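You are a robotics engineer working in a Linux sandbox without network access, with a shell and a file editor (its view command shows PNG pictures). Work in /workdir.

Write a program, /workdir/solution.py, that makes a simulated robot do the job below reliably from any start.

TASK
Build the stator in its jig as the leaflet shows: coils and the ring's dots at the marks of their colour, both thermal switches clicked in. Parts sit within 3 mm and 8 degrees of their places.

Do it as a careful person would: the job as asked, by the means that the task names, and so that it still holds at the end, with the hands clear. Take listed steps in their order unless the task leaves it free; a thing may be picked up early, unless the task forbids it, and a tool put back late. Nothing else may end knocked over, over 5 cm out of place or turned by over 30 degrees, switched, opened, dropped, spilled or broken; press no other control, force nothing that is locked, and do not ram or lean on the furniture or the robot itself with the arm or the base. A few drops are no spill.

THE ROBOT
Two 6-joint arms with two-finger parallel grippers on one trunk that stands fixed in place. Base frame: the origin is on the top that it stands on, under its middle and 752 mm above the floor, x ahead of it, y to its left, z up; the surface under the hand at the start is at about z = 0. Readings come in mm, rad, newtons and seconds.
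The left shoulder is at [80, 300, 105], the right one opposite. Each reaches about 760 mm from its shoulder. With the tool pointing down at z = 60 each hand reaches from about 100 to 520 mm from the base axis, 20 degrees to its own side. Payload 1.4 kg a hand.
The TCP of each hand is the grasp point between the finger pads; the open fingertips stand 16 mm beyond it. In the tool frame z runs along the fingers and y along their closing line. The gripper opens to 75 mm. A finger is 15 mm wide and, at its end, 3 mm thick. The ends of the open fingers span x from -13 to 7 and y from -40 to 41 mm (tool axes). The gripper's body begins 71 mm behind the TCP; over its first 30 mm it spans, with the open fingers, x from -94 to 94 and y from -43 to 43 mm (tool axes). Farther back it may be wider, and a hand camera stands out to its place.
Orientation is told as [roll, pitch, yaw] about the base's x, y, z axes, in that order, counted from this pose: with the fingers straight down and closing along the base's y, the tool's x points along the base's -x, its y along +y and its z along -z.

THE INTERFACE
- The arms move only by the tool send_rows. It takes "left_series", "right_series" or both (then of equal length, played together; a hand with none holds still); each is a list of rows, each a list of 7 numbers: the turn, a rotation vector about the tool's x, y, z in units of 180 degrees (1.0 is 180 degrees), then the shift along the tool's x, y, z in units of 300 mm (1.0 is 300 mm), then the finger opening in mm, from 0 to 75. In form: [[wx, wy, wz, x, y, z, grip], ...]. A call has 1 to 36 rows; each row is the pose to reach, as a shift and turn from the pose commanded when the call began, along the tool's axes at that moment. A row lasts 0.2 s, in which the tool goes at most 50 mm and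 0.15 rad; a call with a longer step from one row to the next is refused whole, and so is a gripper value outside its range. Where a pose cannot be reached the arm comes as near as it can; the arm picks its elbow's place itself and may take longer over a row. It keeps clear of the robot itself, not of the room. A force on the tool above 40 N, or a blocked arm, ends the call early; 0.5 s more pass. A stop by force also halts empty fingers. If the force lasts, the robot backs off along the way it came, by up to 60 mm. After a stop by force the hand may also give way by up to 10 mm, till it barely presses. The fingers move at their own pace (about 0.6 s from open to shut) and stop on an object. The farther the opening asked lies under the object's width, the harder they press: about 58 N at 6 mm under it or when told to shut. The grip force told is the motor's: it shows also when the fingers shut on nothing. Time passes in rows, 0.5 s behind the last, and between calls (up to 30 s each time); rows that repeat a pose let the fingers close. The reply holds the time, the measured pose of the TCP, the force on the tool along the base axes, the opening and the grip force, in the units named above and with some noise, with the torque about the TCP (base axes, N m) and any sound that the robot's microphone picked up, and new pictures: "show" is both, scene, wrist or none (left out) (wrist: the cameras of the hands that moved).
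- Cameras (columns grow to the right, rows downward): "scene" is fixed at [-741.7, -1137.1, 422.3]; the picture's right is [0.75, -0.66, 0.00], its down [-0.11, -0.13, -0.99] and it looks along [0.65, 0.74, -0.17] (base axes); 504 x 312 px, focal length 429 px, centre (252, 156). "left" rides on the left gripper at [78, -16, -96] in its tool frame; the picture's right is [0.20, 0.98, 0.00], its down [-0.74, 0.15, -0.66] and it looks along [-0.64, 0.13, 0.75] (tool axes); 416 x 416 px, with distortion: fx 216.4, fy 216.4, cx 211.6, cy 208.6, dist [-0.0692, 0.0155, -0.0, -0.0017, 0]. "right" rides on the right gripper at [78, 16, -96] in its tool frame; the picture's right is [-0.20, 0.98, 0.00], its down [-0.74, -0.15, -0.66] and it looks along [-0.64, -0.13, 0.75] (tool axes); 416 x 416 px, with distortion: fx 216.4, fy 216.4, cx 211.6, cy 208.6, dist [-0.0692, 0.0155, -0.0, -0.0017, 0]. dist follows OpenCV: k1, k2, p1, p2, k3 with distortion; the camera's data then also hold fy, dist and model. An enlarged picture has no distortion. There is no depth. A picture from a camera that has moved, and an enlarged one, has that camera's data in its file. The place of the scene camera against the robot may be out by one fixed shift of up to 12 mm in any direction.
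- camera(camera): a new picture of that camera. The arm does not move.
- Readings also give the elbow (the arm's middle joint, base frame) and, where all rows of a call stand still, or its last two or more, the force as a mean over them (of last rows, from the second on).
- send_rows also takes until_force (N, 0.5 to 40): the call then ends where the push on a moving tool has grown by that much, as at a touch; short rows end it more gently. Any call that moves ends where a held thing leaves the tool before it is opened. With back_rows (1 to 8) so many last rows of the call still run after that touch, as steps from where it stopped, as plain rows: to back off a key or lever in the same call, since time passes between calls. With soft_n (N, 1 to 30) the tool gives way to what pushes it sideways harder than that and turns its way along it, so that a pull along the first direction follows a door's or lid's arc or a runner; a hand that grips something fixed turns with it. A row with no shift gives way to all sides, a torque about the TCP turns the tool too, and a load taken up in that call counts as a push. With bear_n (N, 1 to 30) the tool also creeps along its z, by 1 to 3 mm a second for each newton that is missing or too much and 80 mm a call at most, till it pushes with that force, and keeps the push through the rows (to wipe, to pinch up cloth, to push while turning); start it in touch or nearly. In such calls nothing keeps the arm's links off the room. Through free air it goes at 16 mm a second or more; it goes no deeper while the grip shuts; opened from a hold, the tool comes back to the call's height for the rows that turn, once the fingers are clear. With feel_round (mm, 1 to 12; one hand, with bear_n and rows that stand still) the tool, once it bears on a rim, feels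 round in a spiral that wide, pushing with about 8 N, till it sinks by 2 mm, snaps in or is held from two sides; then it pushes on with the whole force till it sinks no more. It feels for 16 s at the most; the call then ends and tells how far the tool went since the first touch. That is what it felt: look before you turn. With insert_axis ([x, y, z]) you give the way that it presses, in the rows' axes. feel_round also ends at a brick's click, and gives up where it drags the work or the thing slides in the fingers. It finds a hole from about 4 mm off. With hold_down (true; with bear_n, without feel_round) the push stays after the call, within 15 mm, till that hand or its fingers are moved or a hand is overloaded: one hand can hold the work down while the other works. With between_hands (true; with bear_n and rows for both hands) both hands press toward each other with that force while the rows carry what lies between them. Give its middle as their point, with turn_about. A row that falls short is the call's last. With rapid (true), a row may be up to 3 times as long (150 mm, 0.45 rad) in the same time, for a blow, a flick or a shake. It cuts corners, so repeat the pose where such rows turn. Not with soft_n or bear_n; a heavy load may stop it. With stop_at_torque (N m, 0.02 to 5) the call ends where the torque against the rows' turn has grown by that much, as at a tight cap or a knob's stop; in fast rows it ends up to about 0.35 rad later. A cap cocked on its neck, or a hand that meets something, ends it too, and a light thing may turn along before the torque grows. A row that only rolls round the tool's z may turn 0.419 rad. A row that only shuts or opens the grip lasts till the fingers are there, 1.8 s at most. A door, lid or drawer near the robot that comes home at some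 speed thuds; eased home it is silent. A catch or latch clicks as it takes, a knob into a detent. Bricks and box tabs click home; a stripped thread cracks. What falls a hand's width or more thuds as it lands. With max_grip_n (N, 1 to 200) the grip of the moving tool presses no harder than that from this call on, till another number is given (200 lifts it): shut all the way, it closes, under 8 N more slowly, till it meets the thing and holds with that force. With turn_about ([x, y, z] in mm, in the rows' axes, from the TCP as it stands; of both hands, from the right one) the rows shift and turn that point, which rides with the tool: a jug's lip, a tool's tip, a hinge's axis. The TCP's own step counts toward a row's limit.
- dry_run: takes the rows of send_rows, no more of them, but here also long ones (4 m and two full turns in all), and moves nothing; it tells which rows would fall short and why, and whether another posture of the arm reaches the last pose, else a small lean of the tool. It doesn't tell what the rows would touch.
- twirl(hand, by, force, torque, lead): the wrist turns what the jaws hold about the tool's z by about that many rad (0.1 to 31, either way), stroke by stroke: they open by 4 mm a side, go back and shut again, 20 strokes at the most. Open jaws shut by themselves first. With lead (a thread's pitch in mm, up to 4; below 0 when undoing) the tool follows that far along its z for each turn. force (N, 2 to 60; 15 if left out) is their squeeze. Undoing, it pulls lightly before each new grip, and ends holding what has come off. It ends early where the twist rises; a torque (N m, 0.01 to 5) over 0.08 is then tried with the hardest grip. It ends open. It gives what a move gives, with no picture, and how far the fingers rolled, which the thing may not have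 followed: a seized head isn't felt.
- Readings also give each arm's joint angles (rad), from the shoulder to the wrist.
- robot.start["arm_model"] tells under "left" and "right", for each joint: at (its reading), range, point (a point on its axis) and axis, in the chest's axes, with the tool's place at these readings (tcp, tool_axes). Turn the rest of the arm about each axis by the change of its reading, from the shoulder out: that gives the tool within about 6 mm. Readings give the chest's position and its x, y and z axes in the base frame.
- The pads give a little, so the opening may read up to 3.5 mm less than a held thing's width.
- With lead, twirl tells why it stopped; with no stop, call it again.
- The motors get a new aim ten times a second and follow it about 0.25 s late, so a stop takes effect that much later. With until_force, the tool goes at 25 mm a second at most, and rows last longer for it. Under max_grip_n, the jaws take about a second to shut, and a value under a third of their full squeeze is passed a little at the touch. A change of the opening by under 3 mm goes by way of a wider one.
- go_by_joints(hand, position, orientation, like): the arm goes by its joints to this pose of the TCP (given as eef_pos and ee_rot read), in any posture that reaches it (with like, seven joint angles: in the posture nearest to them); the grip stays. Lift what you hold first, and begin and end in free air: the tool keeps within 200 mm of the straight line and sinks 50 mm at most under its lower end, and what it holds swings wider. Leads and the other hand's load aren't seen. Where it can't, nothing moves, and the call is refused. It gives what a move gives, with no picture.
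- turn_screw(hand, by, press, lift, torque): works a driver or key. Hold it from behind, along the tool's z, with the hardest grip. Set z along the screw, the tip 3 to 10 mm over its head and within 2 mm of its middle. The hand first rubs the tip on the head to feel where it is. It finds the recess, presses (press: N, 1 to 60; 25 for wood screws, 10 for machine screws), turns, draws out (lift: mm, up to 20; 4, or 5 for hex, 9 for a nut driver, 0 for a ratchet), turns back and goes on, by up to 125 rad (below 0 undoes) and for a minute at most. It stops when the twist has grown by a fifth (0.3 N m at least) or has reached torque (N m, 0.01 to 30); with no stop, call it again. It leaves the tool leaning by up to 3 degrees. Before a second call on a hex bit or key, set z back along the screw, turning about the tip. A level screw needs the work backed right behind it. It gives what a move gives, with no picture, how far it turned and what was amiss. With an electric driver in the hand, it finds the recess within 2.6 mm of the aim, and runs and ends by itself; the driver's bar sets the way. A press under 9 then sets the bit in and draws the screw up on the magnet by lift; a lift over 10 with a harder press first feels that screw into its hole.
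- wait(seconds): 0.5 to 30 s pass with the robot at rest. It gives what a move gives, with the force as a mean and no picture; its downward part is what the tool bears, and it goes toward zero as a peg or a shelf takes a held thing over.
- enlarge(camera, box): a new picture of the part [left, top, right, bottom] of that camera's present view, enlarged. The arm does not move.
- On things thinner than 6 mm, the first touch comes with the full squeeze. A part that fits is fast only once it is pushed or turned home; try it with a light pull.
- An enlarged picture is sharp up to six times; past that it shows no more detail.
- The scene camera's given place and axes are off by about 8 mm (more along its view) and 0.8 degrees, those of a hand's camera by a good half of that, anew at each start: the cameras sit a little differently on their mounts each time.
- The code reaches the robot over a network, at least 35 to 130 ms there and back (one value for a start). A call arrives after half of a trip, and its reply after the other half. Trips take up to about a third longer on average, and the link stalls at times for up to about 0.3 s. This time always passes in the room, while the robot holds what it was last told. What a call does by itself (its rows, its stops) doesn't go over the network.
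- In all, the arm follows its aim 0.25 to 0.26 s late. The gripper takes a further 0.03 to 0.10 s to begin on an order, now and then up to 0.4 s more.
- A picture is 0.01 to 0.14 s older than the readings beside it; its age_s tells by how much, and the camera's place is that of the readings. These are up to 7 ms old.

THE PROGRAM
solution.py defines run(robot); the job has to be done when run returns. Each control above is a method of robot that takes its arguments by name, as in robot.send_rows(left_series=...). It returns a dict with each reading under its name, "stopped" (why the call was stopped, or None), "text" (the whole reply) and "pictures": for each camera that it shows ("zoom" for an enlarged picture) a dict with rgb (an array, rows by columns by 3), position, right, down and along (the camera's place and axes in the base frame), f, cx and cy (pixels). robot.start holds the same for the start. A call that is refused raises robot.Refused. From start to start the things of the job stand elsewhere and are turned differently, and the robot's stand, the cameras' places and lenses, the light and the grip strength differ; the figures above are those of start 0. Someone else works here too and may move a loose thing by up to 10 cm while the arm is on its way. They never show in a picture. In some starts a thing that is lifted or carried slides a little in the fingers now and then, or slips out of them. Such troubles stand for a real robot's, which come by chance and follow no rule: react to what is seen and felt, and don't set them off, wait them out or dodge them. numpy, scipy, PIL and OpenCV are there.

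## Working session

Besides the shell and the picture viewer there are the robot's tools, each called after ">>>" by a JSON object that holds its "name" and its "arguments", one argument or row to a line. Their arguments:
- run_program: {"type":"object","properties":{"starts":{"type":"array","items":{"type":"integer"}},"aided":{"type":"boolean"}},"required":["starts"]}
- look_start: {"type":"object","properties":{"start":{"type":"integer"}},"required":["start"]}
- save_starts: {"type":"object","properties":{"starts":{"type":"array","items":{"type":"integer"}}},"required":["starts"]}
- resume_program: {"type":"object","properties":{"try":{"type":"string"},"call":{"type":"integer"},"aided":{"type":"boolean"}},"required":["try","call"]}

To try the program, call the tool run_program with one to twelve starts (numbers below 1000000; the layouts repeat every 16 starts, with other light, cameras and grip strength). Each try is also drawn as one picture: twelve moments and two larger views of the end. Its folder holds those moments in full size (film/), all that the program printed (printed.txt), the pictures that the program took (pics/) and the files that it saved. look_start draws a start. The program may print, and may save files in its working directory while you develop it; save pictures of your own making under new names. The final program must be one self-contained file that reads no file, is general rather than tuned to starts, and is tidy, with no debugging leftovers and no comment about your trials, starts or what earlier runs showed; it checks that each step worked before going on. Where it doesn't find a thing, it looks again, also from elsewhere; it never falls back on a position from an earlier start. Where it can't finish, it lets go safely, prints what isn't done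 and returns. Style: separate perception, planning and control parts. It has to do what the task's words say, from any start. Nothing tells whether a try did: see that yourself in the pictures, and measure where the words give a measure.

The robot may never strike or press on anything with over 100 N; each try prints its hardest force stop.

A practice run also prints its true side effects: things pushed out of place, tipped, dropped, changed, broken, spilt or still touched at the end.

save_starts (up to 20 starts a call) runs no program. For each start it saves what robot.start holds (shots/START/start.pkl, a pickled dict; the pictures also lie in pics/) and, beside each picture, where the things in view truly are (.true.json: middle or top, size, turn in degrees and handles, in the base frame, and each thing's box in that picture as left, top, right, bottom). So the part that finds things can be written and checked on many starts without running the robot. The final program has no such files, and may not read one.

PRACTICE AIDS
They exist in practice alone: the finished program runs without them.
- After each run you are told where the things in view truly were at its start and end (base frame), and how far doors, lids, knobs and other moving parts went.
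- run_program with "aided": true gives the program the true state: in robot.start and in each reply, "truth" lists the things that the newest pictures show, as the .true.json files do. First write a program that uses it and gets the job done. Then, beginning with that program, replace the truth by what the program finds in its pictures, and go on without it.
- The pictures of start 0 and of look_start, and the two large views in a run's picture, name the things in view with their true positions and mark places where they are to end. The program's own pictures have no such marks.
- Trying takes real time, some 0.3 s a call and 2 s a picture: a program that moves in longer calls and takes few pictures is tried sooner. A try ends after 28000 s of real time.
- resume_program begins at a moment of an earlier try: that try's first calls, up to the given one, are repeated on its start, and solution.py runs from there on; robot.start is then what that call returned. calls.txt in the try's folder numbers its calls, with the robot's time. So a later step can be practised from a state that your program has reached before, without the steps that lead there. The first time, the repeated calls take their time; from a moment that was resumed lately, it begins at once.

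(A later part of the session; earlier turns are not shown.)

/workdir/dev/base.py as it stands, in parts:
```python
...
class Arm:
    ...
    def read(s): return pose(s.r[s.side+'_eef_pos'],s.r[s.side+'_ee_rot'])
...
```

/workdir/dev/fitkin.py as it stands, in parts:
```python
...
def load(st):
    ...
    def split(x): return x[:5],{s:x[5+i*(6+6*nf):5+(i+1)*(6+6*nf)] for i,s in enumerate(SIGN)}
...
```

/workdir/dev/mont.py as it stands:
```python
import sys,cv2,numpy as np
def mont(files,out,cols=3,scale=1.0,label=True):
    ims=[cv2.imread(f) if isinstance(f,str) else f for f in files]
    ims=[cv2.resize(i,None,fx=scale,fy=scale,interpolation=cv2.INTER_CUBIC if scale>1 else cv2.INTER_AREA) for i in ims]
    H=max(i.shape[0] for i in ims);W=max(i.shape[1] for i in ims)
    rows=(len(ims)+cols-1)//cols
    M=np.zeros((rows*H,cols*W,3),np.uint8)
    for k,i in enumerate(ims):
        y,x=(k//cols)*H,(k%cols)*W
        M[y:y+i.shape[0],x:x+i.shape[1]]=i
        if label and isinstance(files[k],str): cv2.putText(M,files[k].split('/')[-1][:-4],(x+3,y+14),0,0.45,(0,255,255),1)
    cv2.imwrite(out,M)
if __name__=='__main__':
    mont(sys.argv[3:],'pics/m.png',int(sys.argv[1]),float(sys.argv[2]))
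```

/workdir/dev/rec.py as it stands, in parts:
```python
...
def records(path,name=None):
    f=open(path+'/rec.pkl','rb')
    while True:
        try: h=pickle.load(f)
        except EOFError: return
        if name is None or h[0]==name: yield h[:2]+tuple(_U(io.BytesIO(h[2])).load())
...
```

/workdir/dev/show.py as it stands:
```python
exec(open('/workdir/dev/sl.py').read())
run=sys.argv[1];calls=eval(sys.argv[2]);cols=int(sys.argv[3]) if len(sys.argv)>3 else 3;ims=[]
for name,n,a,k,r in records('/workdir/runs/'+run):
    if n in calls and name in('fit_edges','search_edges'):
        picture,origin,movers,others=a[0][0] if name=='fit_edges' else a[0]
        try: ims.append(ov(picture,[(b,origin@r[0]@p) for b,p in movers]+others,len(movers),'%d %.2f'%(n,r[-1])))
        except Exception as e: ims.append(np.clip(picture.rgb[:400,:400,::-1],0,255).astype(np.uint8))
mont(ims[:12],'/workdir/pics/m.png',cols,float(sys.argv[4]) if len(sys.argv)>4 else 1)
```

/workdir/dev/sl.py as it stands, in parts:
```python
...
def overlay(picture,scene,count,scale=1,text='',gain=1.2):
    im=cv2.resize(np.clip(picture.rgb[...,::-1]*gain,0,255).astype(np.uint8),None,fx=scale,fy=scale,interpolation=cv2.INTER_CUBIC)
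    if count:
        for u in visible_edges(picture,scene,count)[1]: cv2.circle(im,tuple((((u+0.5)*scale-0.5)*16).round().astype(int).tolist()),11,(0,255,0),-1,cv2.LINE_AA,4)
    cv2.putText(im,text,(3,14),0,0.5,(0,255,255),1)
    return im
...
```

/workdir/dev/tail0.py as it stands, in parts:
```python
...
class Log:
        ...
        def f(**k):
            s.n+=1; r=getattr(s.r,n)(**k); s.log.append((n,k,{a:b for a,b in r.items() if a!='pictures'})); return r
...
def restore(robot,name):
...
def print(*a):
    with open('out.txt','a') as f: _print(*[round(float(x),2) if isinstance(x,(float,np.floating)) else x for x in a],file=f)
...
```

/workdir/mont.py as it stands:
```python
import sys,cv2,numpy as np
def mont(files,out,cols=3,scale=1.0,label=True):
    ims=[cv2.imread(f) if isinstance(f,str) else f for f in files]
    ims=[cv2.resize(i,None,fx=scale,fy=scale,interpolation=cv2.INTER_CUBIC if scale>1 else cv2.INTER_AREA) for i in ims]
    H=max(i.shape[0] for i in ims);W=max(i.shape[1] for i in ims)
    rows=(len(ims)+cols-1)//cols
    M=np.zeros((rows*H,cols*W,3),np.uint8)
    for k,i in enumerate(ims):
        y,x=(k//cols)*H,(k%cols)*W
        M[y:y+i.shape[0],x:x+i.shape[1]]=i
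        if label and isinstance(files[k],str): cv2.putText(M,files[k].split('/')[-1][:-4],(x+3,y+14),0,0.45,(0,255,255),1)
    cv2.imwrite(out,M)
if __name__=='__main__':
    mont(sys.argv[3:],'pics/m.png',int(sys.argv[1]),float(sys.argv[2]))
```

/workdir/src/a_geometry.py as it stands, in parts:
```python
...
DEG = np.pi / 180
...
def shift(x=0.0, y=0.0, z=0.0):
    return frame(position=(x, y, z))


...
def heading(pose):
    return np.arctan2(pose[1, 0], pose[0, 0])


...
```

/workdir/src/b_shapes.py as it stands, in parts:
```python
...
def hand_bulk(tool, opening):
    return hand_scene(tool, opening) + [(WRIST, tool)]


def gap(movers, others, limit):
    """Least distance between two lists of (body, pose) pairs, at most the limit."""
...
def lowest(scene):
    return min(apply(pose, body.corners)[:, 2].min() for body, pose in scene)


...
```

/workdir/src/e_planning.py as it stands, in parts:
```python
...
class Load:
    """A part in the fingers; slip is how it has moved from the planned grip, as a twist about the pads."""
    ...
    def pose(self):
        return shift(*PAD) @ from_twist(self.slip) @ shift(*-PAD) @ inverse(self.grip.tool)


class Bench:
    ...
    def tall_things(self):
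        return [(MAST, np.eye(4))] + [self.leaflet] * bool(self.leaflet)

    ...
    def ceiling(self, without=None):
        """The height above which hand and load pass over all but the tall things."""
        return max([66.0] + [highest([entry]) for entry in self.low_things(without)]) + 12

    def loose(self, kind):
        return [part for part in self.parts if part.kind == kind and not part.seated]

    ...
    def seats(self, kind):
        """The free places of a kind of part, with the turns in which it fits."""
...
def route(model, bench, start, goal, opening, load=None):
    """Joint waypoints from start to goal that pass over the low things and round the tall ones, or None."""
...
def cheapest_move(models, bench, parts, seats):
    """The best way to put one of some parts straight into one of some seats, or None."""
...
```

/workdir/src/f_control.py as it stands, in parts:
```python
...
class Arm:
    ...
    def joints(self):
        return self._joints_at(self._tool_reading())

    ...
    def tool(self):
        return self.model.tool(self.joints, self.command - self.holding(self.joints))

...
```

>>> {"name": "run_program", "arguments": {
  "starts": [0,1,5,16]
}}

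```text
start 0: the program ran to its end; ended at 1199 s after 540 calls; force stops 0; side effects: none; picture: runs/030_start0/film.png
truly, at the start (base frame, mm): stator yoke middle [411.0, 198.0, 14.0], turned -94.0 degrees; red coil middle [177.0, 90.0, 32.0], turned 35.0 degrees; slot wedge middle [400.0, -130.0, 33.0], turned 0.0 degrees; yellow coil middle [402.0, 425.0, 32.0], turned 76.0 degrees; slot wedge middle [400.0, -166.0, 33.0], turned 0.0 degrees; blue coil middle [204.0, 248.0, 32.0], turned 138.0 degrees; slot wedge middle [400.0, -202.0, 33.0], turned 0.0 degrees; red coil middle [397.0, 333.0, 32.0], turned -31.0 degrees; slot wedge middle [400.0, -238.0, 33.0], turned 0.0 degrees; yellow coil middle [280.0, 263.0, 32.0], turned -1.0 degrees; slot wedge middle [400.0, -274.0, 33.0], turned 0.0 degrees; blue coil middle [330.0, 326.0, 32.0], turned 78.0 degrees; slot wedge middle [400.0, -310.0, 33.0], turned 0.0 degrees; link ring middle [188.0, -112.0, 12.0], turned -120.0 degrees; thermal switch middle [293.0, -284.0, 12.0], turned 45.0 degrees; wire spool middle [700.0, -420.0, 50.0], turned -82.0 degrees
truly, at the end (base frame, mm): stator yoke middle [330.0, 40.0, 31.0], turned -150.0 degrees; red coil middle [330.0, 72.0, 40.0], turned 91.0 degrees; slot wedge middle [313.0, 66.0, 37.0], turned 120.0 degrees; yellow coil middle [301.0, 55.0, 40.0], turned 150.0 degrees; slot wedge middle [346.0, 67.0, 37.0], turned 60.0 degrees; blue coil middle [358.0, 56.0, 40.0], turned 30.0 degrees; slot wedge middle [361.0, 39.0, 37.0], turned -1.0 degrees; red coil middle [330.0, 8.0, 40.0], turned -91.0 degrees; yellow coil middle [358.0, 23.0, 40.0], turned -30.0 degrees; slot wedge middle [315.0, 12.0, 37.0], turned 61.0 degrees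; blue coil middle [302.0, 23.0, 40.0], turned -149.0 degrees; slot wedge middle [346.0, 13.0, 37.0], turned -61.0 degrees; link ring middle [331.0, 40.0, 72.0], turned -90.0 degrees; thermal switch middle [359.0, 40.0, 88.0], turned -90.0 degrees; thermal switch middle [303.0, 40.0, 88.0], turned 91.0 degrees; leaflet middle [616.0, -20.0, 133.0], turned -98.0 degrees

start 1: the program ran to its end; ended at 374 s after 207 calls; force stops 0; side effects: ss coil is still touched; picture: runs/030_start1/film.png
truly, at the start (base frame, mm): stator yoke middle [359.0, 100.0, 14.0], turned -94.0 degrees; red coil middle [187.0, 61.0, 32.0], turned -174.0 degrees; slot wedge middle [350.0, -230.0, 33.0], turned 0.0 degrees; yellow coil middle [392.0, 276.0, 32.0], turned 98.0 degrees; slot wedge middle [350.0, -266.0, 33.0], turned 0.0 degrees; blue coil middle [45.0, 168.0, 32.0], turned 168.0 degrees; slot wedge middle [350.0, -302.0, 33.0], turned 0.0 degrees; red coil middle [314.0, 274.0, 32.0], turned -132.0 degrees; slot wedge middle [350.0, -338.0, 33.0], turned 0.0 degrees; yellow coil middle [132.0, 60.0, 32.0], turned -36.0 degrees; slot wedge middle [350.0, -374.0, 33.0], turned 0.0 degrees; blue coil middle [173.0, 317.0, 32.0], turned 104.0 degrees; slot wedge middle [350.0, -410.0, 33.0], turned 0.0 degrees; link ring middle [224.0, -257.0, 12.0], turned 13.0 degrees; thermal switch middle [257.0, -335.0, 12.0], turned 112.0 degrees; leaflet middle [577.0, -100.0, 133.0], turned -98.0 degrees
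truly, at the end (base frame, mm): stator yoke middle [280.0, -59.0, 31.0], turned -150.0 degrees; red coil middle [280.0, -92.0, 40.0], turned -90.0 degrees; slot wedge middle [350.0, -230.0, 33.0], turned 0.0 degrees; slot wedge middle [350.0, -266.0, 33.0], turned 0.0 degrees; blue coil middle [45.0, 168.0, 32.0], turned 168.0 degrees; slot wedge middle [350.0, -302.0, 33.0], turned 0.0 degrees; slot wedge middle [350.0, -338.0, 33.0], turned 0.0 degrees; yellow coil middle [132.0, 59.0, 59.0], turned -36.0 degrees; slot wedge middle [350.0, -374.0, 33.0], turned 0.0 degrees; blue coil middle [173.0, 317.0, 32.0], turned 104.0 degrees; slot wedge middle [350.0, -410.0, 33.0], turned 0.0 degrees; link ring middle [224.0, -257.0, 12.0], turned 13.0 degrees; thermal switch middle [257.0, -335.0, 12.0], turned 112.0 degrees; thermal switch middle [141.0, -248.0, 12.0], turned -176.0 degrees
FAILED 207 Failure('no free way')

start 5: the program ran to its end; ended at 1151 s after 519 calls; force stops 0; side effects: none; picture: runs/030_start5/film.png
truly, at the start (base frame, mm): stator yoke middle [390.0, 284.0, 14.0], turned -16.0 degrees; red coil middle [107.0, 111.0, 32.0], turned 17.0 degrees; slot wedge middle [400.0, -80.0, 33.0], turned 0.0 degrees; yellow coil middle [498.0, 439.0, 32.0], turned -176.0 degrees; slot wedge middle [400.0, -116.0, 33.0], turned 0.0 degrees; blue coil middle [226.0, 406.0, 32.0], turned -142.0 degrees; slot wedge middle [400.0, -152.0, 33.0], turned 0.0 degrees; red coil middle [393.0, 439.0, 32.0], turned -107.0 degrees; slot wedge middle [400.0, -188.0, 33.0], turned 0.0 degrees; yellow coil middle [239.0, 301.0, 32.0], turned -15.0 degrees; slot wedge middle [400.0, -224.0, 33.0], turned 0.0 degrees; blue coil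 middle [233.0, 536.0, 32.0], turned 28.0 degrees; slot wedge middle [400.0, -260.0, 33.0], turned 0.0 degrees; thermal switch middle [220.0, -115.0, 12.0], turned 137.0 degrees; thermal switch middle [334.0, -197.0, 12.0], turned 63.0 degrees; leaflet middle [624.0, 139.0, 133.0], turned -88.0 degrees
truly, at the end (base frame, mm): stator yoke middle [330.0, 90.0, 31.0], turned -90.0 degrees; red coil middle [331.0, 58.0, 40.0], turned -91.0 degrees; slot wedge middle [314.0, 118.0, 37.0], turned -60.0 degrees; yellow coil middle [303.0, 106.0, 40.0], turned 150.0 degrees; slot wedge middle [361.0, 89.0, 37.0], turned 0.0 degrees; blue coil middle [358.0, 106.0, 40.0], turned 30.0 degrees; slot wedge middle [314.0, 62.0, 37.0], turned 60.0 degrees; red coil middle [330.0, 122.0, 40.0], turned 90.0 degrees; slot wedge middle [346.0, 117.0, 37.0], turned 60.0 degrees; yellow coil middle [358.0, 73.0, 40.0], turned -29.0 degrees; blue coil middle [302.0, 74.0, 40.0], turned -150.0 degrees; slot wedge middle [346.0, 62.0, 37.0], turned -61.0 degrees; link ring middle [330.0, 90.0, 72.0], turned 91.0 degrees; thermal switch middle [302.0, 90.0, 89.0], turned 91.0 degrees; thermal switch middle [358.0, 90.0, 88.0], turned 91.0 degrees; leaflet middle [624.0, 139.0, 133.0], turned -88.0 degrees

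start 16: the program ran to its end; ended at 565 s after 283 calls; force stops 0; side effects: none; picture: runs/030_start16/film.png
truly, at the start (base frame, mm): stator yoke middle [411.0, 198.0, 14.0], turned -94.0 degrees; red coil middle [177.0, 90.0, 32.0], turned 35.0 degrees; slot wedge middle [400.0, -130.0, 33.0], turned 0.0 degrees; yellow coil middle [402.0, 425.0, 32.0], turned 76.0 degrees; slot wedge middle [400.0, -166.0, 33.0], turned 0.0 degrees; blue coil middle [204.0, 248.0, 32.0], turned 138.0 degrees; slot wedge middle [400.0, -202.0, 33.0], turned 0.0 degrees; red coil middle [397.0, 333.0, 32.0], turned -31.0 degrees; slot wedge middle [400.0, -238.0, 33.0], turned 0.0 degrees; yellow coil middle [280.0, 263.0, 32.0], turned -1.0 degrees; slot wedge middle [400.0, -274.0, 33.0], turned 0.0 degrees; blue coil middle [330.0, 326.0, 32.0], turned 78.0 degrees; slot wedge middle [400.0, -310.0, 33.0], turned 0.0 degrees; link ring middle [188.0, -112.0, 12.0], turned -120.0 degrees; thermal switch middle [293.0, -284.0, 12.0], turned 45.0 degrees; wire spool middle [700.0, -420.0, 50.0], turned -82.0 degrees
truly, at the end (base frame, mm): stator yoke middle [330.0, 40.0, 31.0], turned -150.0 degrees; red coil middle [330.0, 72.0, 40.0], turned 89.0 degrees; slot wedge middle [400.0, -130.0, 33.0], turned 0.0 degrees; yellow coil middle [303.0, 56.0, 40.0], turned 149.0 degrees; slot wedge middle [400.0, -166.0, 33.0], turned 0.0 degrees; blue coil middle [358.0, 56.0, 40.0], turned 29.0 degrees; slot wedge middle [400.0, -202.0, 33.0], turned 0.0 degrees; red coil middle [330.0, 7.0, 40.0], turned -91.0 degrees; slot wedge middle [400.0, -238.0, 33.0], turned 0.0 degrees; yellow coil middle [358.0, 24.0, 40.0], turned -30.0 degrees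; slot wedge middle [400.0, -274.0, 33.0], turned 0.0 degrees; blue coil middle [303.0, 24.0, 40.0], turned -151.0 degrees; slot wedge middle [400.0, -310.0, 33.0], turned 0.0 degrees; link ring middle [188.0, -112.0, 12.0], turned -120.0 degrees; thermal switch middle [293.0, -284.0, 12.0], turned 45.0 degrees; wire spool middle [700.0, -420.0, 50.0], turned -82.0 degrees
FAILED 283 Failure('no grip')
```

```bash
cd /workdir; grep -n -A200 "^== ring" runs/030_start0/out.txt | cut -c1-170; grep -i -n "click\|thud\|sound" runs/030_start*/calls.txt | head
```

```text
394:== ring right 1.12 465
395- inspect 0.75 [-0.47  0.37 -0.19  0.02 -0.1   0.03]
396- inspect 0.75 [ 0.22 -0.32  0.02  0.01 -0.03 -0.1 ]
397- inspect 0.74 [ 0.18 -0.38  0.06 -0.06 -0.04  0.01]
398- at grip [ 1.15  1.07  1.09 -0.01  0.19 -0.05]
399- hold 0.86 [ 1.42 -0.07  0.59  0.14  0.21 -0.1 ] width 13.9
400-   world 1.0 [-0.3  -0.95  0.12  0.03 -0.04 -0.11]
401-   guide 0.73 [ 0.16  0.28 -0.15 -0.   -0.    0.48]
402-  offset True [ 1.36 -0.87 16.86] [ 0.04  0.01 -0.47] [0.3, 1.2, 0.2] 
403- hold 0.82 [ 1.42 -0.03  0.62  0.17  0.24 -0.03] width 13.9
404-# 477 above ring 77 790
405-   world 1.0 [-0.88 -1.54 -0.01  0.02 -0.02 -0.16]
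406-   guide 0.75 [-0.04 -0.02 -0.07 -0.   -0.   -0.03]
407-  offset True [ 0.58 -1.05  9.68] [-0.   -0.04  0.1 ] [-0.3, 0.4, -0.6] 
408-  offset False [-0.54  2.    4.09] [0.64 0.27 0.34] [0.8, 0.6, 1.4] 
409-   world 1.0 [-0.29 -0.55 -0.1   0.03 -0.03 -0.02]
410-   guide 0.76 [-0.   -0.01 -0.03 -0.   -0.    0.01]
411-  offset True [-0.7   1.38  4.24] [0.68 0.31 0.15] [0.8, 0.6, 1.4] 
412-  offset False [ 0.02  0.74 -0.19] [0.77 0.64 0.48] [-1.3, -1.8, 1.0] 
413-  offset False [ 0.02  0.74 -0.19] [0.77 0.64 0.48] [-1.3, -1.8, 1.0] 
414-  offset False [-0.73 -0.64 -0.81] [ 0.23 -0.01 -0.22] [-1.1, -0.7, 2.2] 
415-   world 1.0 [-0.46 -0.56  0.01  0.07 -0.05 -0.13]
416- seated 0.8 [-0.1  -0.06 -0.36  0.05 -0.04 -0.18]
417-# 489 done ring 78 808
418-== switch right 1.49 489
419- inspect 0.71 [-0.11  1.4   3.22 -1.26 -0.54 -0.37]
420- inspect 0.75 [ 0.72  0.74 -0.04  0.6  -0.29  1.  ]
421- inspect 0.82 [ 0.18 -0.1   0.47  0.54  0.17  0.14]
422- at grip [ 1.75 -0.29 -0.36 -0.77  0.14  0.15]
423- hold 0.76 [ 3.31  0.21 -3.33  0.84 -3.31 -0.43] width 6.9
424-   world 0.97 [-0.5  -0.8  -0.19  0.03 -0.03 -0.15]
425-   guide 0.85 [-0.11 -0.06 -0.3   0.    0.   -0.2 ]
426-  offset True [ 0.62  0.83 14.23] [0.09 0.02 0.34] [0.1, 0.2, -0.8] 
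427- hold 0.67 [ 3.34  0.17 -3.32  0.56  1.11  0.2 ] width 6.9
428-# 501 above switch 79 827
429-   world 1.0 [-0.49 -1.11 -0.17  0.01 -0.01 -0.13]
430-   guide 0.8 [ 0.01 -0.01 -0.23  0.    0.   -0.12]
431-  offset True [-2.42 -3.51 12.93] [-6.92  4.77 -0.49] [-0.1, -0.5, -0.6] 
432-  offset False [-2.76 -2.49  7.42] [-6.66  5.17 -0.32] [-0.2, 0.0, 2.7] 
433-   world 1.0 [-0.2  -0.43 -0.42  0.02 -0.01  0.01]
434-   guide 0.82 [-0.    0.03 -0.22  0.    0.    0.03]
435-  offset True [-2.87 -3.2   7.72] [-6.64  5.24 -0.49] [-0.2, 0.0, 2.7] 
436-  offset False [-2.1  -2.38  7.4 ] [-6.37  5.02 -0.52] [-0.3, 0.5, 5.7] 
437-  offset False [-1.39 -1.09  7.33] [-6.09  4.91 -0.5 ] [0.5, -0.5, 4.8] 
438-  offset False [0.35 1.73 1.56] [-5.13  5.04 -0.37] [1.1, -2.8, 0.8] 
439-  offset False [0.35 1.73 1.56] [-5.13  5.04 -0.37] [1.1, -2.8, 0.8] 
440-  offset False [-0.36  1.71 -1.72] [-0.1   0.44  0.47] [-0.9, 0.1, 17.4] 
441-   world 0.97 [-0.61 -0.86  0.1   0.02 -0.03 -0.16]
442- seated 0.02 [ 0.51  0.85  0.78 -0.19  0.03  0.34]
443-# 515 done switch 80 855
444-== switch right 2.26 515
445- inspect 0.73 [ 2.15 -3.82 -0.53  1.11  0.16 -2.95]
446- inspect 0.82 [0.73 0.61 0.29 0.44 0.17 0.16]
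447- inspect 0.58 [-1.22 -0.47  0.6  -0.14  0.2   0.41]
448- at grip [ 0.05 -0.21  0.08  0.1   0.06 -0.72]
449- hold 0.72 [ 1.85  0.25 -2.67  0.3  -3.86 -0.11] width 6.8
450-   world 1.0 [ 0.25 -0.54  0.32 -0.   -0.09 -0.16]
451-   guide 0.78 [ 0.91 -0.47 -0.04  0.    0.    0.  ]
452-  offset True [-1.46 -0.05 27.55] [0.54 0.32 0.04] [2.4, 3.1, 1.9] 
453- hold 0.79 [ 1.48  0.17 -2.07  0.44 -2.85 -0.07] width 6.8
454-# 527 above switch 81 874
455-   world 1.0 [-0.12 -1.04  0.14  0.01 -0.06 -0.1 ]
456-   guide 0.8 [ 0.08  0.25 -0.19  0.    0.    0.  ]
457-  offset True [-2.21 -3.06 11.25] [-6.84  5.24 -0.51] [1.0, 0.7, 0.2] 
458-  offset False [-2.72 -3.59  7.65] [-6.82  5.15 -0.53] [1.4, 2.1, 5.2] 
459-   world 1.0 [-0.31 -0.88 -0.36  0.04 -0.06 -0.12]
460-   guide 0.84 [-0.07 -0.14 -0.12  0.    0.   -0.02]
461-  offset True [-2.02 -3.14  8.02] [-6.76  5.19 -0.47] [1.4, 2.1, 5.2] 
462-  offset False [-1.11 -0.29  7.5 ] [-6.37  5.28 -0.25] [-2.3, -2.7, 1.7] 
463-  offset False [-1.14  1.99  2.81] [-5.3   5.18 -0.21] [-0.3, -2.1, 1.0] 
464-  offset False [-1.14  1.99  2.81] [-5.3   5.18 -0.21] [-0.3, -2.1, 1.0] 
465-  offset False [-1.68  1.64 -2.09] [0.34 0.17 0.22] [-1.7, -1.2, 17.3] 
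466-   world 0.98 [ 0.46  0.66 -0.16  0.11 -0.13  0.02]
467- seated 0.92 [ 0.69 -0.63 -1.21  0.17  0.39  0.4 ]
468-# 540 done switch 81 899
```

View /workdir/runs/030_start0/film.png

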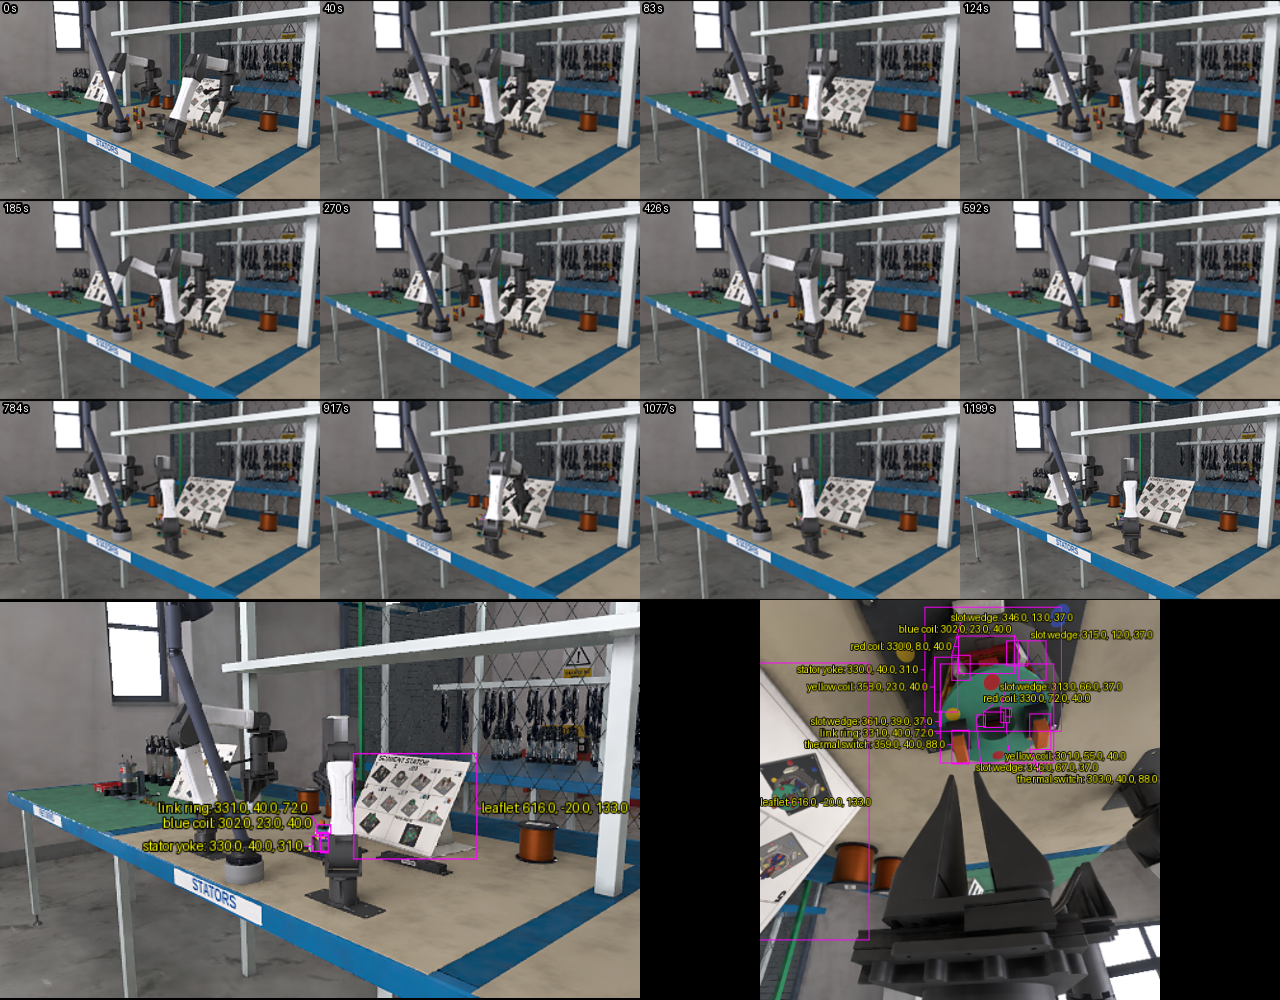

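```bash
cd /workdir && tail -32 runs/030_start0/calls.txt | cut -c1-200; cat runs/030_start0/printed.txt | tail -5; python3 - <<'E'
import pickle
S=pickle.load(open('/workdir/runs/030_start0/state540.pkl','rb')) if 0 else None
exec(open('/workdir/dev/sl.py').read())
S=pickle.load(open('/workdir/runs/030_start0/state540.pkl','rb'))
r=S['arms']['right'][2];print(r.keys());print(r['text'])
E
```

```text
509 1139.6 s send_rows
510 1142.0 s send_rows
511 1143.3 s send_rows
512 1145.1 s send_rows
513 1147.3 s send_rows
514 1147.5 s enlarge
515 1147.7 s enlarge
516 1150.6 s send_rows
517 1150.7 s enlarge
518 1155.9 s send_rows
519 1156.0 s enlarge
520 1162.6 s send_rows
521 1162.7 s enlarge
522 1164.7 s send_rows
523 1166.9 s send_rows
524 1167.1 s enlarge
525 1174.4 s send_rows
526 1174.5 s enlarge
527 1174.8 s enlarge
528 1180.7 s send_rows
529 1180.8 s enlarge
530 1182.8 s send_rows
531 1183.0 s enlarge
532 1184.8 s send_rows
533 1186.5 s send_rows
534 1191.4 s send_rows
535 1193.9 s send_rows
536 1195.1 s send_rows
537 1197.0 s send_rows
538 1198.8 s send_rows
539 1199.0 s enlarge
540 1199.2 s enlarge
dict_keys(['stopped', 'text', 't', 'left_eef_pos', 'left_ee_rot', 'left_contact_force', 'left_wrist_torque', 'left_width', 'left_finger_force', 'left_joint angles', 'left_elbow', 'right_eef_pos', 'right_ee_rot', 'right_contact_force', 'right_wrist_torque', 'right_width', 'right_finger_force', 'right_joint angles', 'right_elbow', "right joints allow a turn about the tool's z of", 'chest position', 'chest axes'])
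t: 1198.8
left_eef_pos: [215.1, 293.0, 150.5]
left_ee_rot: [0.016, 0.063, -0.066]
left_contact_force: [-1.5, 0.4, 0.9]
left_wrist_torque: [-0.03, 0.01, 0.0]
left_width: 23.3
left_finger_force: 0.1
left_joint angles: [0.063, -0.216, 0.0, 1.929, 1.492, 1.587, -0.002]
left_elbow: [23.0, 302.4, 359.5]
right_eef_pos: [356.6, 45.4, 139.3]
right_ee_rot: [-0.042, -0.324, 1.585]
right_contact_force: [-2.3, -2.0, -1.3]
right_wrist_torque: [0.04, -0.01, 0.04]
right_width: 12.9
right_finger_force: 0.0
right_joint angles: [0.857, 0.646, 0.0, 0.899, 1.323, 1.389, -0.696]
right_elbow: [177.1, -164.2, 314.0]
right joints allow a turn about the tool's z of: [2.793, -1.222]
chest position: [0.0, 0.0, 105.1]
chest axes: [[1.0, 0.0, 0.0], [0.0, 1.0, 0.0], [0.0, 0.0, 1.0]]
```

```bash
cd /workdir && grep -n -A200 "^== ring" runs/030_start5/out.txt | grep -v "world\|guide" | cut -c1-170; tail -22 runs/030_start16/out.txt | cut -c1-170
```

```text
383:== ring left 0.58 444
384- inspect 0.8 [ 0.49  0.56 -0.37 -0.13 -0.01 -0.13]
385- inspect 0.82 [ 0.19  0.11  0.05 -0.04 -0.05 -0.  ]
386- inspect 0.82 [ 0.13  0.46  0.03  0.09 -0.01 -0.02]
387- at grip [ 1.25 -1.92  1.69  0.43  0.14 -0.01]
388- hold 0.84 [1.23 0.11 0.95 0.61 0.31 0.78] width 22.3
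391-  offset True [-0.83 -0.14 17.19] [0.12 0.09 0.3 ] [-0.3, 0.1, -0.7] 
392- hold 0.83 [1.42 0.09 0.6  0.57 0.49 0.77] width 22.3
393-# 457 above ring 78 766
396-  offset True [ 0.46 -0.31 10.28] [ 0.25 -0.03 -0.03] [0.3, -0.3, -0.8] 
397-  offset False [-0.41 -1.93  5.06] [-0.22  0.36 -0.11] [-0.1, 0.6, 1.1] 
400-  offset True [-0.6  -1.43  5.4 ] [-0.21  0.33 -0.02] [-0.1, 0.6, 1.1] 
401-  offset False [-1.46  1.7  -0.16] [-0.17  0.57  0.24] [1.6, -1.0, 2.1] 
402-  offset False [-1.46  1.7  -0.16] [-0.17  0.57  0.24] [1.6, -1.0, 2.1] 
403-  offset False [-0.15 -1.04 -0.78] [-0.03  0.31 -0.05] [-0.2, 0.3, 3.7] 
405- seated 0.8 [-0.1  -0.52 -0.49 -0.17  0.17  0.15]
406-# 469 done ring 79 784
407-== switch left 1.42 469
408- inspect 0.78 [ 0.56 -0.22 -1.55  0.94 -0.87 -0.11]
409- inspect 0.79 [-0.92 -2.11  0.18  0.44 -0.54  0.33]
410- inspect 0.77 [ 1.01  1.43  1.09 -0.01 -0.4  -0.4 ]
411- at grip [ 0.1  -1.3  -1.65  0.09  0.35  0.36]
412- hold 0.8 [ 3.74 -0.22 -6.74 -0.08 -5.52  0.51] width 7.0
415-  offset True [ 0.51 -1.59 14.32] [-0.24 -0.16  0.02] [-0.1, 0.5, -0.9] 
416- hold 0.6 [  3.17  -0.02  -5.9    0.33 -11.34   0.22] width 7.0
417-# 481 above switch 80 802
420-  offset True [-1.88 -2.46 11.44] [-7.12  4.62 -0.16] [-0.1, 0.6, -0.6] 
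421-  offset False [-2.95 -0.42  7.25] [-6.7   5.09 -0.17] [-0.8, 0.0, 1.9] 
424-  offset True [-2.61 -1.58  7.59] [-6.85  4.95 -0.29] [-0.8, 0.0, 1.9] 
425-  offset False [-1.18  2.56  2.64] [-5.85  4.61 -0.22] [1.5, 0.1, 0.5] 
426-  offset False [-1.18  2.56  2.64] [-5.85  4.61 -0.22] [1.5, 0.1, 0.5] 
427-  offset False [-2.31  1.06  0.09] [0.18 0.97 0.11] [-0.4, 1.0, 17.5] 
429- seated 0.92 [-0.67  0.13  0.37  0.44 -0.14 -0.9 ]
430-# 493 done switch 80 824
431-== switch right 2.34 493
432- inspect 0.4 [ 1.2   4.5  -0.63 -0.25  0.05 -5.98]
433- inspect 0.89 [ 4.   -1.43  2.48  0.86  0.68  5.36]
434- inspect 0.82 [0.2  1.04 0.48 0.45 0.69 0.65]
435- at grip [-0.9   0.88 -1.07 -0.56  0.69 -0.59]
436- hold 0.84 [ 1.33  0.01 -4.59  0.31 -3.14 -0.11] width 7.2
439-  offset True [-0.71 -0.83 35.85] [-1.84 -1.98 -0.16] [-2.7, -4.0, -2.2] 
440- hold 0.74 [ 1.41  0.06 -4.65  0.33 -3.16 -0.32] width 7.2
441-# 506 above switch 81 845
444-  offset True [-2.87 -3.31  8.57] [-6.79  5.24 -0.6 ] [1.0, 2.6, 1.5] 
445-  offset False [-2.6  -0.73  7.52] [-6.8   4.94 -0.34] [0.9, 1.4, 4.5] 
448-  offset True [-2.92 -3.17  7.92] [-6.97  4.99 -0.56] [0.9, 1.4, 4.5] 
449-  offset False [-2.96 -1.14  7.33] [-6.54  4.73 -0.72] [-0.4, -0.6, 4.9] 
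450-  offset False [-2.54  1.75  0.32] [-5.49  5.08 -0.39] [-2.3, -5.0, 0.3] 
451-  offset False [-2.54  1.75  0.32] [-5.49  5.08 -0.39] [-2.3, -5.0, 0.3] 
452-  offset False [-2.88  1.78 -2.74] [0.84 0.57 0.22] [0.0, -0.7, 18.7] 
454- seated 0.9 [ 1.64 -0.2  -1.34  0.22  0.38  0.63]
455-# 519 done switch 82 872
  offset False [-0.25  0.11 18.11] [-1.15  0.05  0.18] [-0.9, 0.6, -2.1] 
  offset False [1.17 0.95 5.3 ] [ 0.21 -0.06  0.12] [-1.3, 0.3, -2.6] 
  offset False [ 0.86  1.07 -0.32] [0.36 0.15 0.29] [-0.4, 0.9, 3.3] 
   world 1.0 [ 1.62 -0.77 -0.06  0.06 -0.04  0.19]
 seated 0.51 [-1.57 -0.61  2.03 -0.72  1.09  0.05]
# 275 done blue 49 427
== wedge right 1.65 275
 inspect 0.27 [-2.89  0.76  1.01 -0.11  0.09  2.16]
 inspect 0.17 [ 2.38 -1.28  1.27  0.25 -0.03  0.84]
 inspect 0.22 [-2.95  1.84  3.43  0.46 -0.11  0.07]
 at grip [ 4.52 -0.52  9.19 -0.64  1.37  0.15]
Traceback (most recent call last):
  File "solution.py", line 1659, in run
    for _ in range(count): do(cell,robot,kind)
                           ~~^^^^^^^^^^^^^^^^^
  File "solution.py", line 1649, in do
    cell.pick(arm,m.part,m.grip)
    ~~~~~~~~~^^^^^^^^^^^^^^^^^^^
  File "solution.py", line 1422, in pick
    raise Failure('no grip')
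<run_path>.Failure: no grip
```

```bash
cd /workdir && grep -n "rack" runs/030_start*/out.txt | cut -c1-200; python3 dev/show.py 030_start16 "range(274,284)" 3 1 && cp pics/m.png pics/m2.png; python3 dev/show.py 030_start0 "[499,500,501,515,540,526]" 3 1; grep -h "seated" runs/030_start0/out.txt runs/030_start5/out.txt runs/030_start16/out.txt
```

```text
runs/030_start0/out.txt:44:rack [ 383.2 -227.4   15. ] [ 394.91 -232.49   -0.19] -2.16 0.94
runs/030_start1/out.txt:43:rack [320.04  30.59  15.  ] [324.81 -11.96  -1.  ] -7.71 0.0
runs/030_start1/out.txt:45:rack [ 334.34 -316.83   15.  ] [ 342.46 -325.87   -0.71] -0.87 0.97
runs/030_start16/out.txt:41:rack [ 384.5  -217.18   15.  ] [ 398.24 -244.39   -5.98] -2.85 0.59
runs/030_start5/out.txt:40:rack [444.95 306.04  15.  ] [493.6  313.58  -0.18] 91.76 0.01
runs/030_start5/out.txt:45:rack [ 376.41 -159.02   15.  ] [ 386.66 -174.81   -1.94] -0.47 0.85
 seated 0.92 [-0.08  0.61 -0.28 -0.02  0.17 -0.1 ]
 seated 0.65 [-0.87  0.72 -0.92  0.26 -0.33 -0.39]
 seated 0.73 [-0.27  0.38  0.3  -0.    0.26 -0.14]
 seated 0.83 [-0.26  0.13  0.07  0.04  0.46  0.08]
 seated 0.73 [ 0.34  0.86  0.51 -0.25  0.04 -0.59]
 seated 0.76 [-0.54  0.24  0.57  0.23 -0.44 -0.15]
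 seated 0.83 [ 0.2   0.31  0.45 -0.19  0.12 -0.12]
 seated 0.81 [ 1.06 -1.41 -1.56 -0.33 -0.22  0.15]
 seated 0.71 [ 0.27 -2.14 -0.61 -2.85  0.32 -1.81]
 seated 0.87 [ 1.77 -0.93 -2.6  -0.38 -0.37  1.31]
 seated 0.97 [ 1.87 -1.48 -2.9  -0.44 -0.36 -0.72]
 seated 0.95 [ 1.45 -0.43 -2.73 -0.33 -0.17  0.18]
 seated 0.67 [-1.27 -1.16  0.35 -2.01 -0.05  3.73]
 seated 0.8 [-0.1  -0.06 -0.36  0.05 -0.04 -0.18]
 seated 0.02 [ 0.51  0.85  0.78 -0.19  0.03  0.34]
 seated 0.92 [ 0.69 -0.63 -1.21  0.17  0.39  0.4 ]
 seated 0.94 [-0.43 -0.3  -0.45 -0.04  0.17  0.03]
 seated 0.64 [-0.17  0.02 -0.67  0.38 -0.3  -0.57]
 seated 0.73 [ 0.41  0.27  0.33  0.56 -0.07  0.03]
 seated 0.82 [-0.47  0.13  0.13  0.16  0.17 -0.48]
 seated 0.77 [-0.26 -0.06 -1.06 -0.17 -1.41 -1.11]
 seated 0.79 [-0.33  0.46  0.25 -0.02  0.22 -0.59]
 seated 0.74 [-0.35 -0.34 -2.46  0.11 -1.2  -1.32]
 seated 0.8 [-0.18 -0.94  0.04 -1.12  0.18  0.61]
 seated 0.99 [ 1.63  0.69 -2.49 -0.42 -0.44 -0.13]
 seated 0.98 [ 1.87 -0.66 -2.13 -0.43 -0.36 -0.2 ]
 seated 0.92 [ 1.55 -0.72 -1.89 -0.25 -0.26  0.01]
 seated 0.95 [ 1.86 -1.38 -2.8  -0.45 -0.42  0.07]
 seated 0.62 [-0.4   3.16 -0.5   3.06 -0.19  2.59]
 seated 0.8 [-0.1  -0.52 -0.49 -0.17  0.17  0.15]
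 seated 0.92 [-0.67  0.13  0.37  0.44 -0.14 -0.9 ]
 seated 0.9 [ 1.64 -0.2  -1.34  0.22  0.38  0.63]
 seated 0.94 [ 0.1   0.26 -0.31 -0.06  0.21 -0.23]
 seated 0.64 [-0.3   0.7  -0.54  0.45 -0.18 -0.84]
 seated 0.69 [ 0.12  0.17 -0.31 -0.12  0.35 -0.25]
 seated 0.86 [-0.71  0.13 -0.23  0.06  0.4  -0.3 ]
 seated 0.8 [-0.59 -0.01  0.52 -0.99 -0.1  -0.36]
 seated 0.72 [-0.33  0.08 -0.31 -0.02  0.06 -0.55]
 seated 0.51 [-1.57 -0.61  2.03 -0.72  1.09  0.05]
```

View /workdir/pics/m2.png

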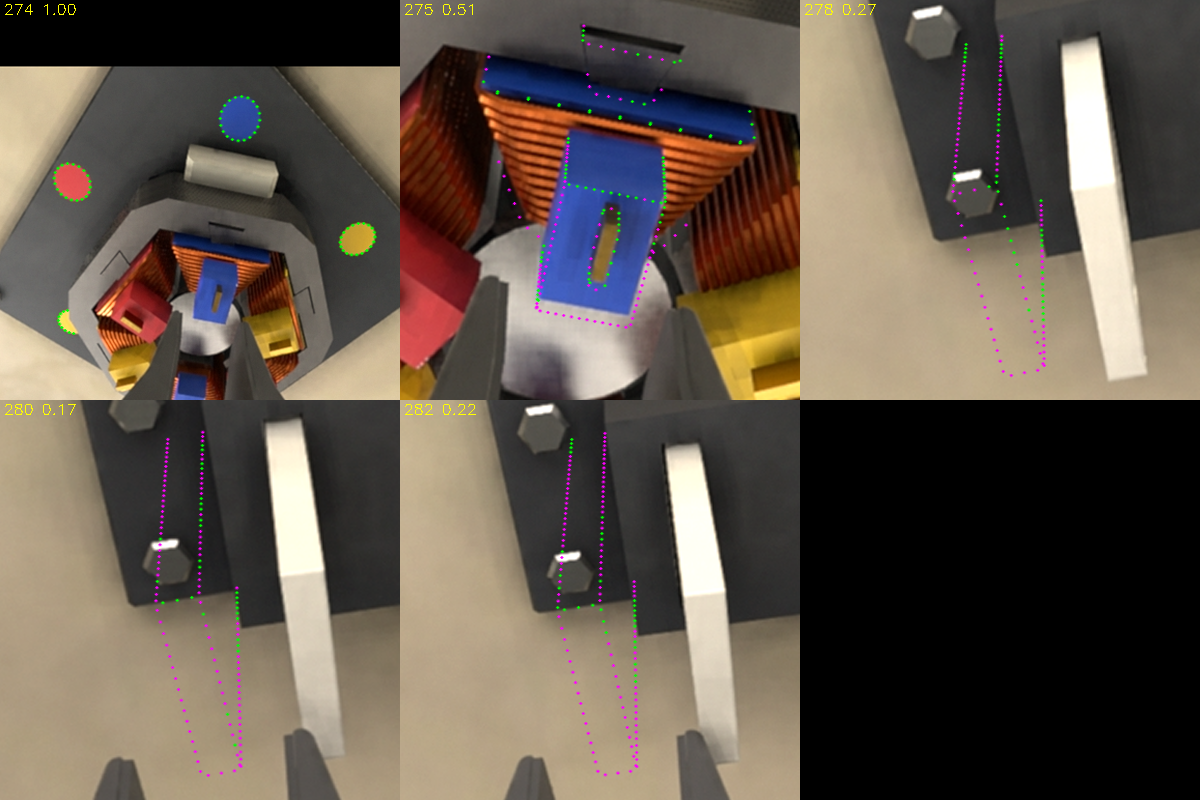

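View /workdir/pics/m.png

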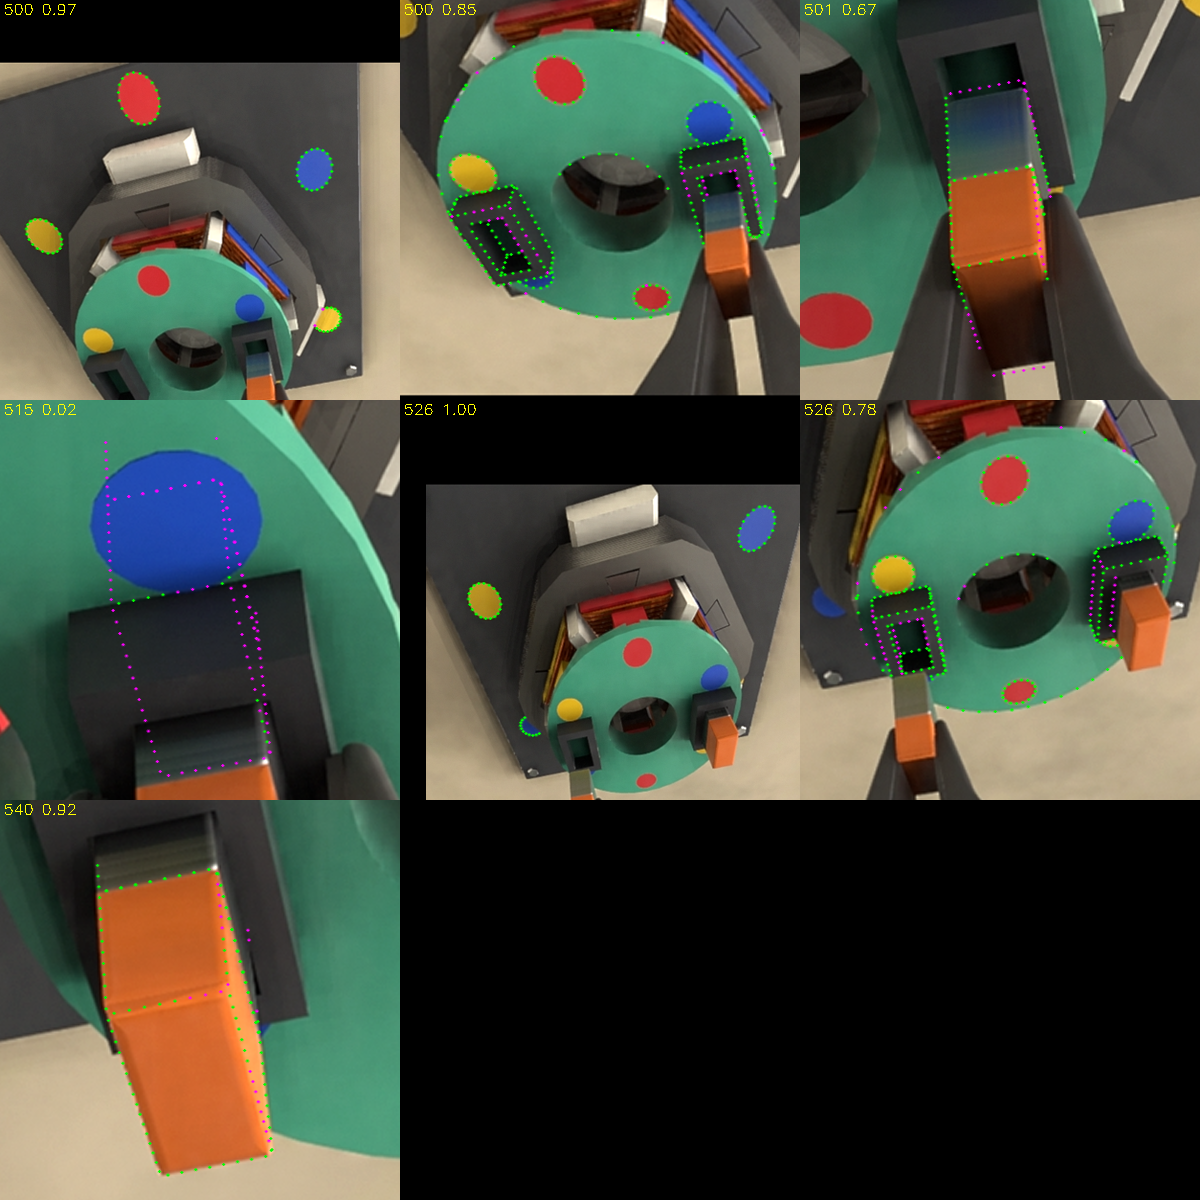

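```bash
cd /workdir && cat > /tmp/a.py <<'E'
exec(open('/workdir/dev/sl.py').read())
ims=[]
for name,n,a,k,r in records('/workdir/runs/030_start0'):
    if n in (506,514,515,517) and name=='fit_edges':
        picture,origin,movers,others=a[0][0]
        print(n,picture.data.get('age_s'),picture.eye,picture.tool[:3,3],picture.f,r[-1],len(movers[0][0].solids))
        if not ims or ims[-1][0]!=n: ims.append((n,overlay(picture,[(b,origin@r[0]@p) for b,p in movers]+others,len(movers),text=str(n))))
mont([i for _,i in ims],'/workdir/pics/m.png',3,1)
E
python3 /tmp/a.py
```

```text
514 0.028 [288.99 -63.15 209.62] [304.71  31.   128.  ] 395.1 0.9736842105263158 17
515 0.039 [288.27 -62.82 209.45] [303.64  31.41 127.85] 1248.6 0.02290076335877863 2
517 0.033 [ 269.79 -282.59  123.55] [ 282.11 -175.36   59.33] 1021.5 0.7260012714558168 2
```

View /workdir/pics/m.png

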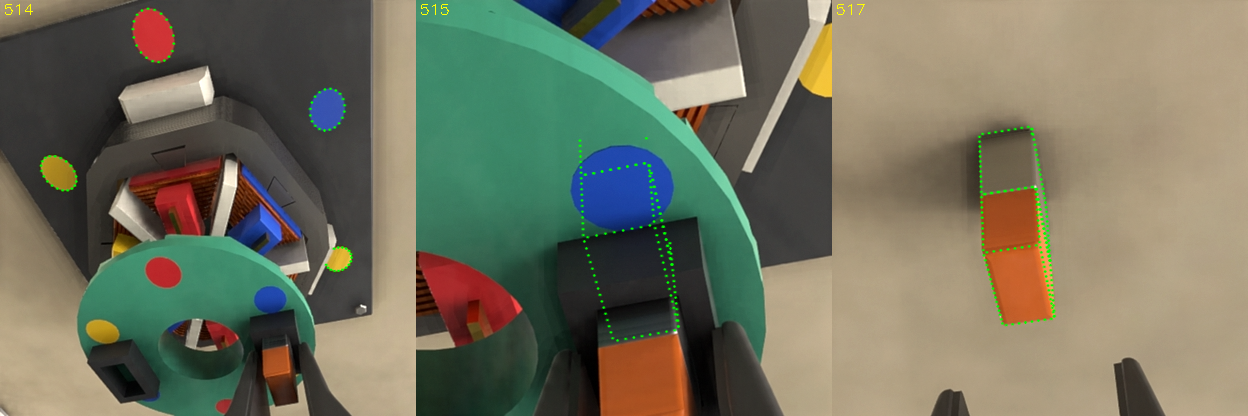

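```bash
cd /workdir
ls runs/030_start1/*.pkl; tail -18 runs/030_start1/out.txt | head -8; cat > /tmp/a.py <<'E'
exec(open('/workdir/dev/sl.py').read())
cell=restore(None,sorted(glob.glob('/workdir/runs/030_start1/state*.pkl'),key=lambda f:int(f.split('state')[-1][:-4]))[-1])
b=cell.bench;models={s:a.model for s,a in cell.arms.items()}
t=time.time();m=cheapest_move(models,b,b.loose('yellow'),b.seats('yellow'));print(time.time()-t,m.side,m.cost,m.grip.cost,m.part.pose[:3,3])
model=models[m.side];load=Load(m.part,m.grip,np.zeros(6))
a=model.joints(shift(z=30)@m.part.pose@m.grip.tool);g=model.joints(shift(z=60)@m.goal@m.grip.tool);print(a/DEG,g/DEG,b.ceiling(m.part))
for j in np.linspace(a,g,12):
    T=model.tool(j);sc=hand_bulk(T,12)+[(m.part.body,T@load.pose)]
    print(T[:3,3],lowest(sc),gap(sc,[b.tall_things()[0]],50),gap(sc,[b.leaflet],50))
print(route(model,b,a,g,12,load))
print(b.leaflet[1][:3,3],heading(b.leaflet[1])/DEG)
E
python3 /tmp/a.py
```

```text
runs/030_start1/arrivals.pkl
runs/030_start1/rec.pkl
runs/030_start1/state111.pkl
runs/030_start1/state123.pkl
runs/030_start1/state137.pkl
runs/030_start1/state150.pkl
runs/030_start1/state166.pkl
runs/030_start1/state180.pkl
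runs/030_start1/state197.pkl
 inspect 0.88 [ 1.05  0.49  0.3  -0.07  0.09 -0.13]
 inspect 0.8 [-0.3  -0.25 -0.25  0.08 -0.03 -0.08]
 at grip [ 1.4  -0.02  1.48  0.01 -0.08  0.13]
 hold 0.87 [ 1.84  0.03  0.78 -0.   -0.51  0.12] width 11.5
Traceback (most recent call last):
  File "solution.py", line 1659, in run
    for _ in range(count): do(cell,robot,kind)
                           ~~^^^^^^^^^^^^^^^^^
0.3149080276489258 right 1.5297239885014038 0.0 [126.21  59.38  -0.83]
[ 73.72  16.28  91.9   69.71  89.37 112.94] [ 61.13   8.42  93.04  76.81  89.81 -86.3 ] 83.0
[126.98  58.82  93.15] 29.128765549905893 33.818008650262314 50
[126.57  42.53  96.87] 32.84411885031062 -4.009759940020032 50
[129.54  24.83 100.54] 36.513377260815176 -11.245405775355707 50
[136.1    6.81 104.17] 40.14618710469348 -4.175256805434344 50
[146.16 -10.41 107.78] 43.7481596331051 2.065915570413779 50
[159.26 -25.8  111.36] 47.322133614036915 45.62483588212736 50
[174.71 -38.48 114.9 ] 50.867854336890794 50 50
[191.57 -47.84 118.41] 54.382131219184195 50 50
[208.76 -53.55 121.88] 57.859164777322114 50 50
[225.17 -55.62 125.31] 61.286561620747 50 50
[239.74 -54.38 128.68] 64.66780093956007 50 50
[251.53 -50.45 131.99] 67.98707482302443 50 50
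None
[483.97 -76.65   0.  ] -9.0
```

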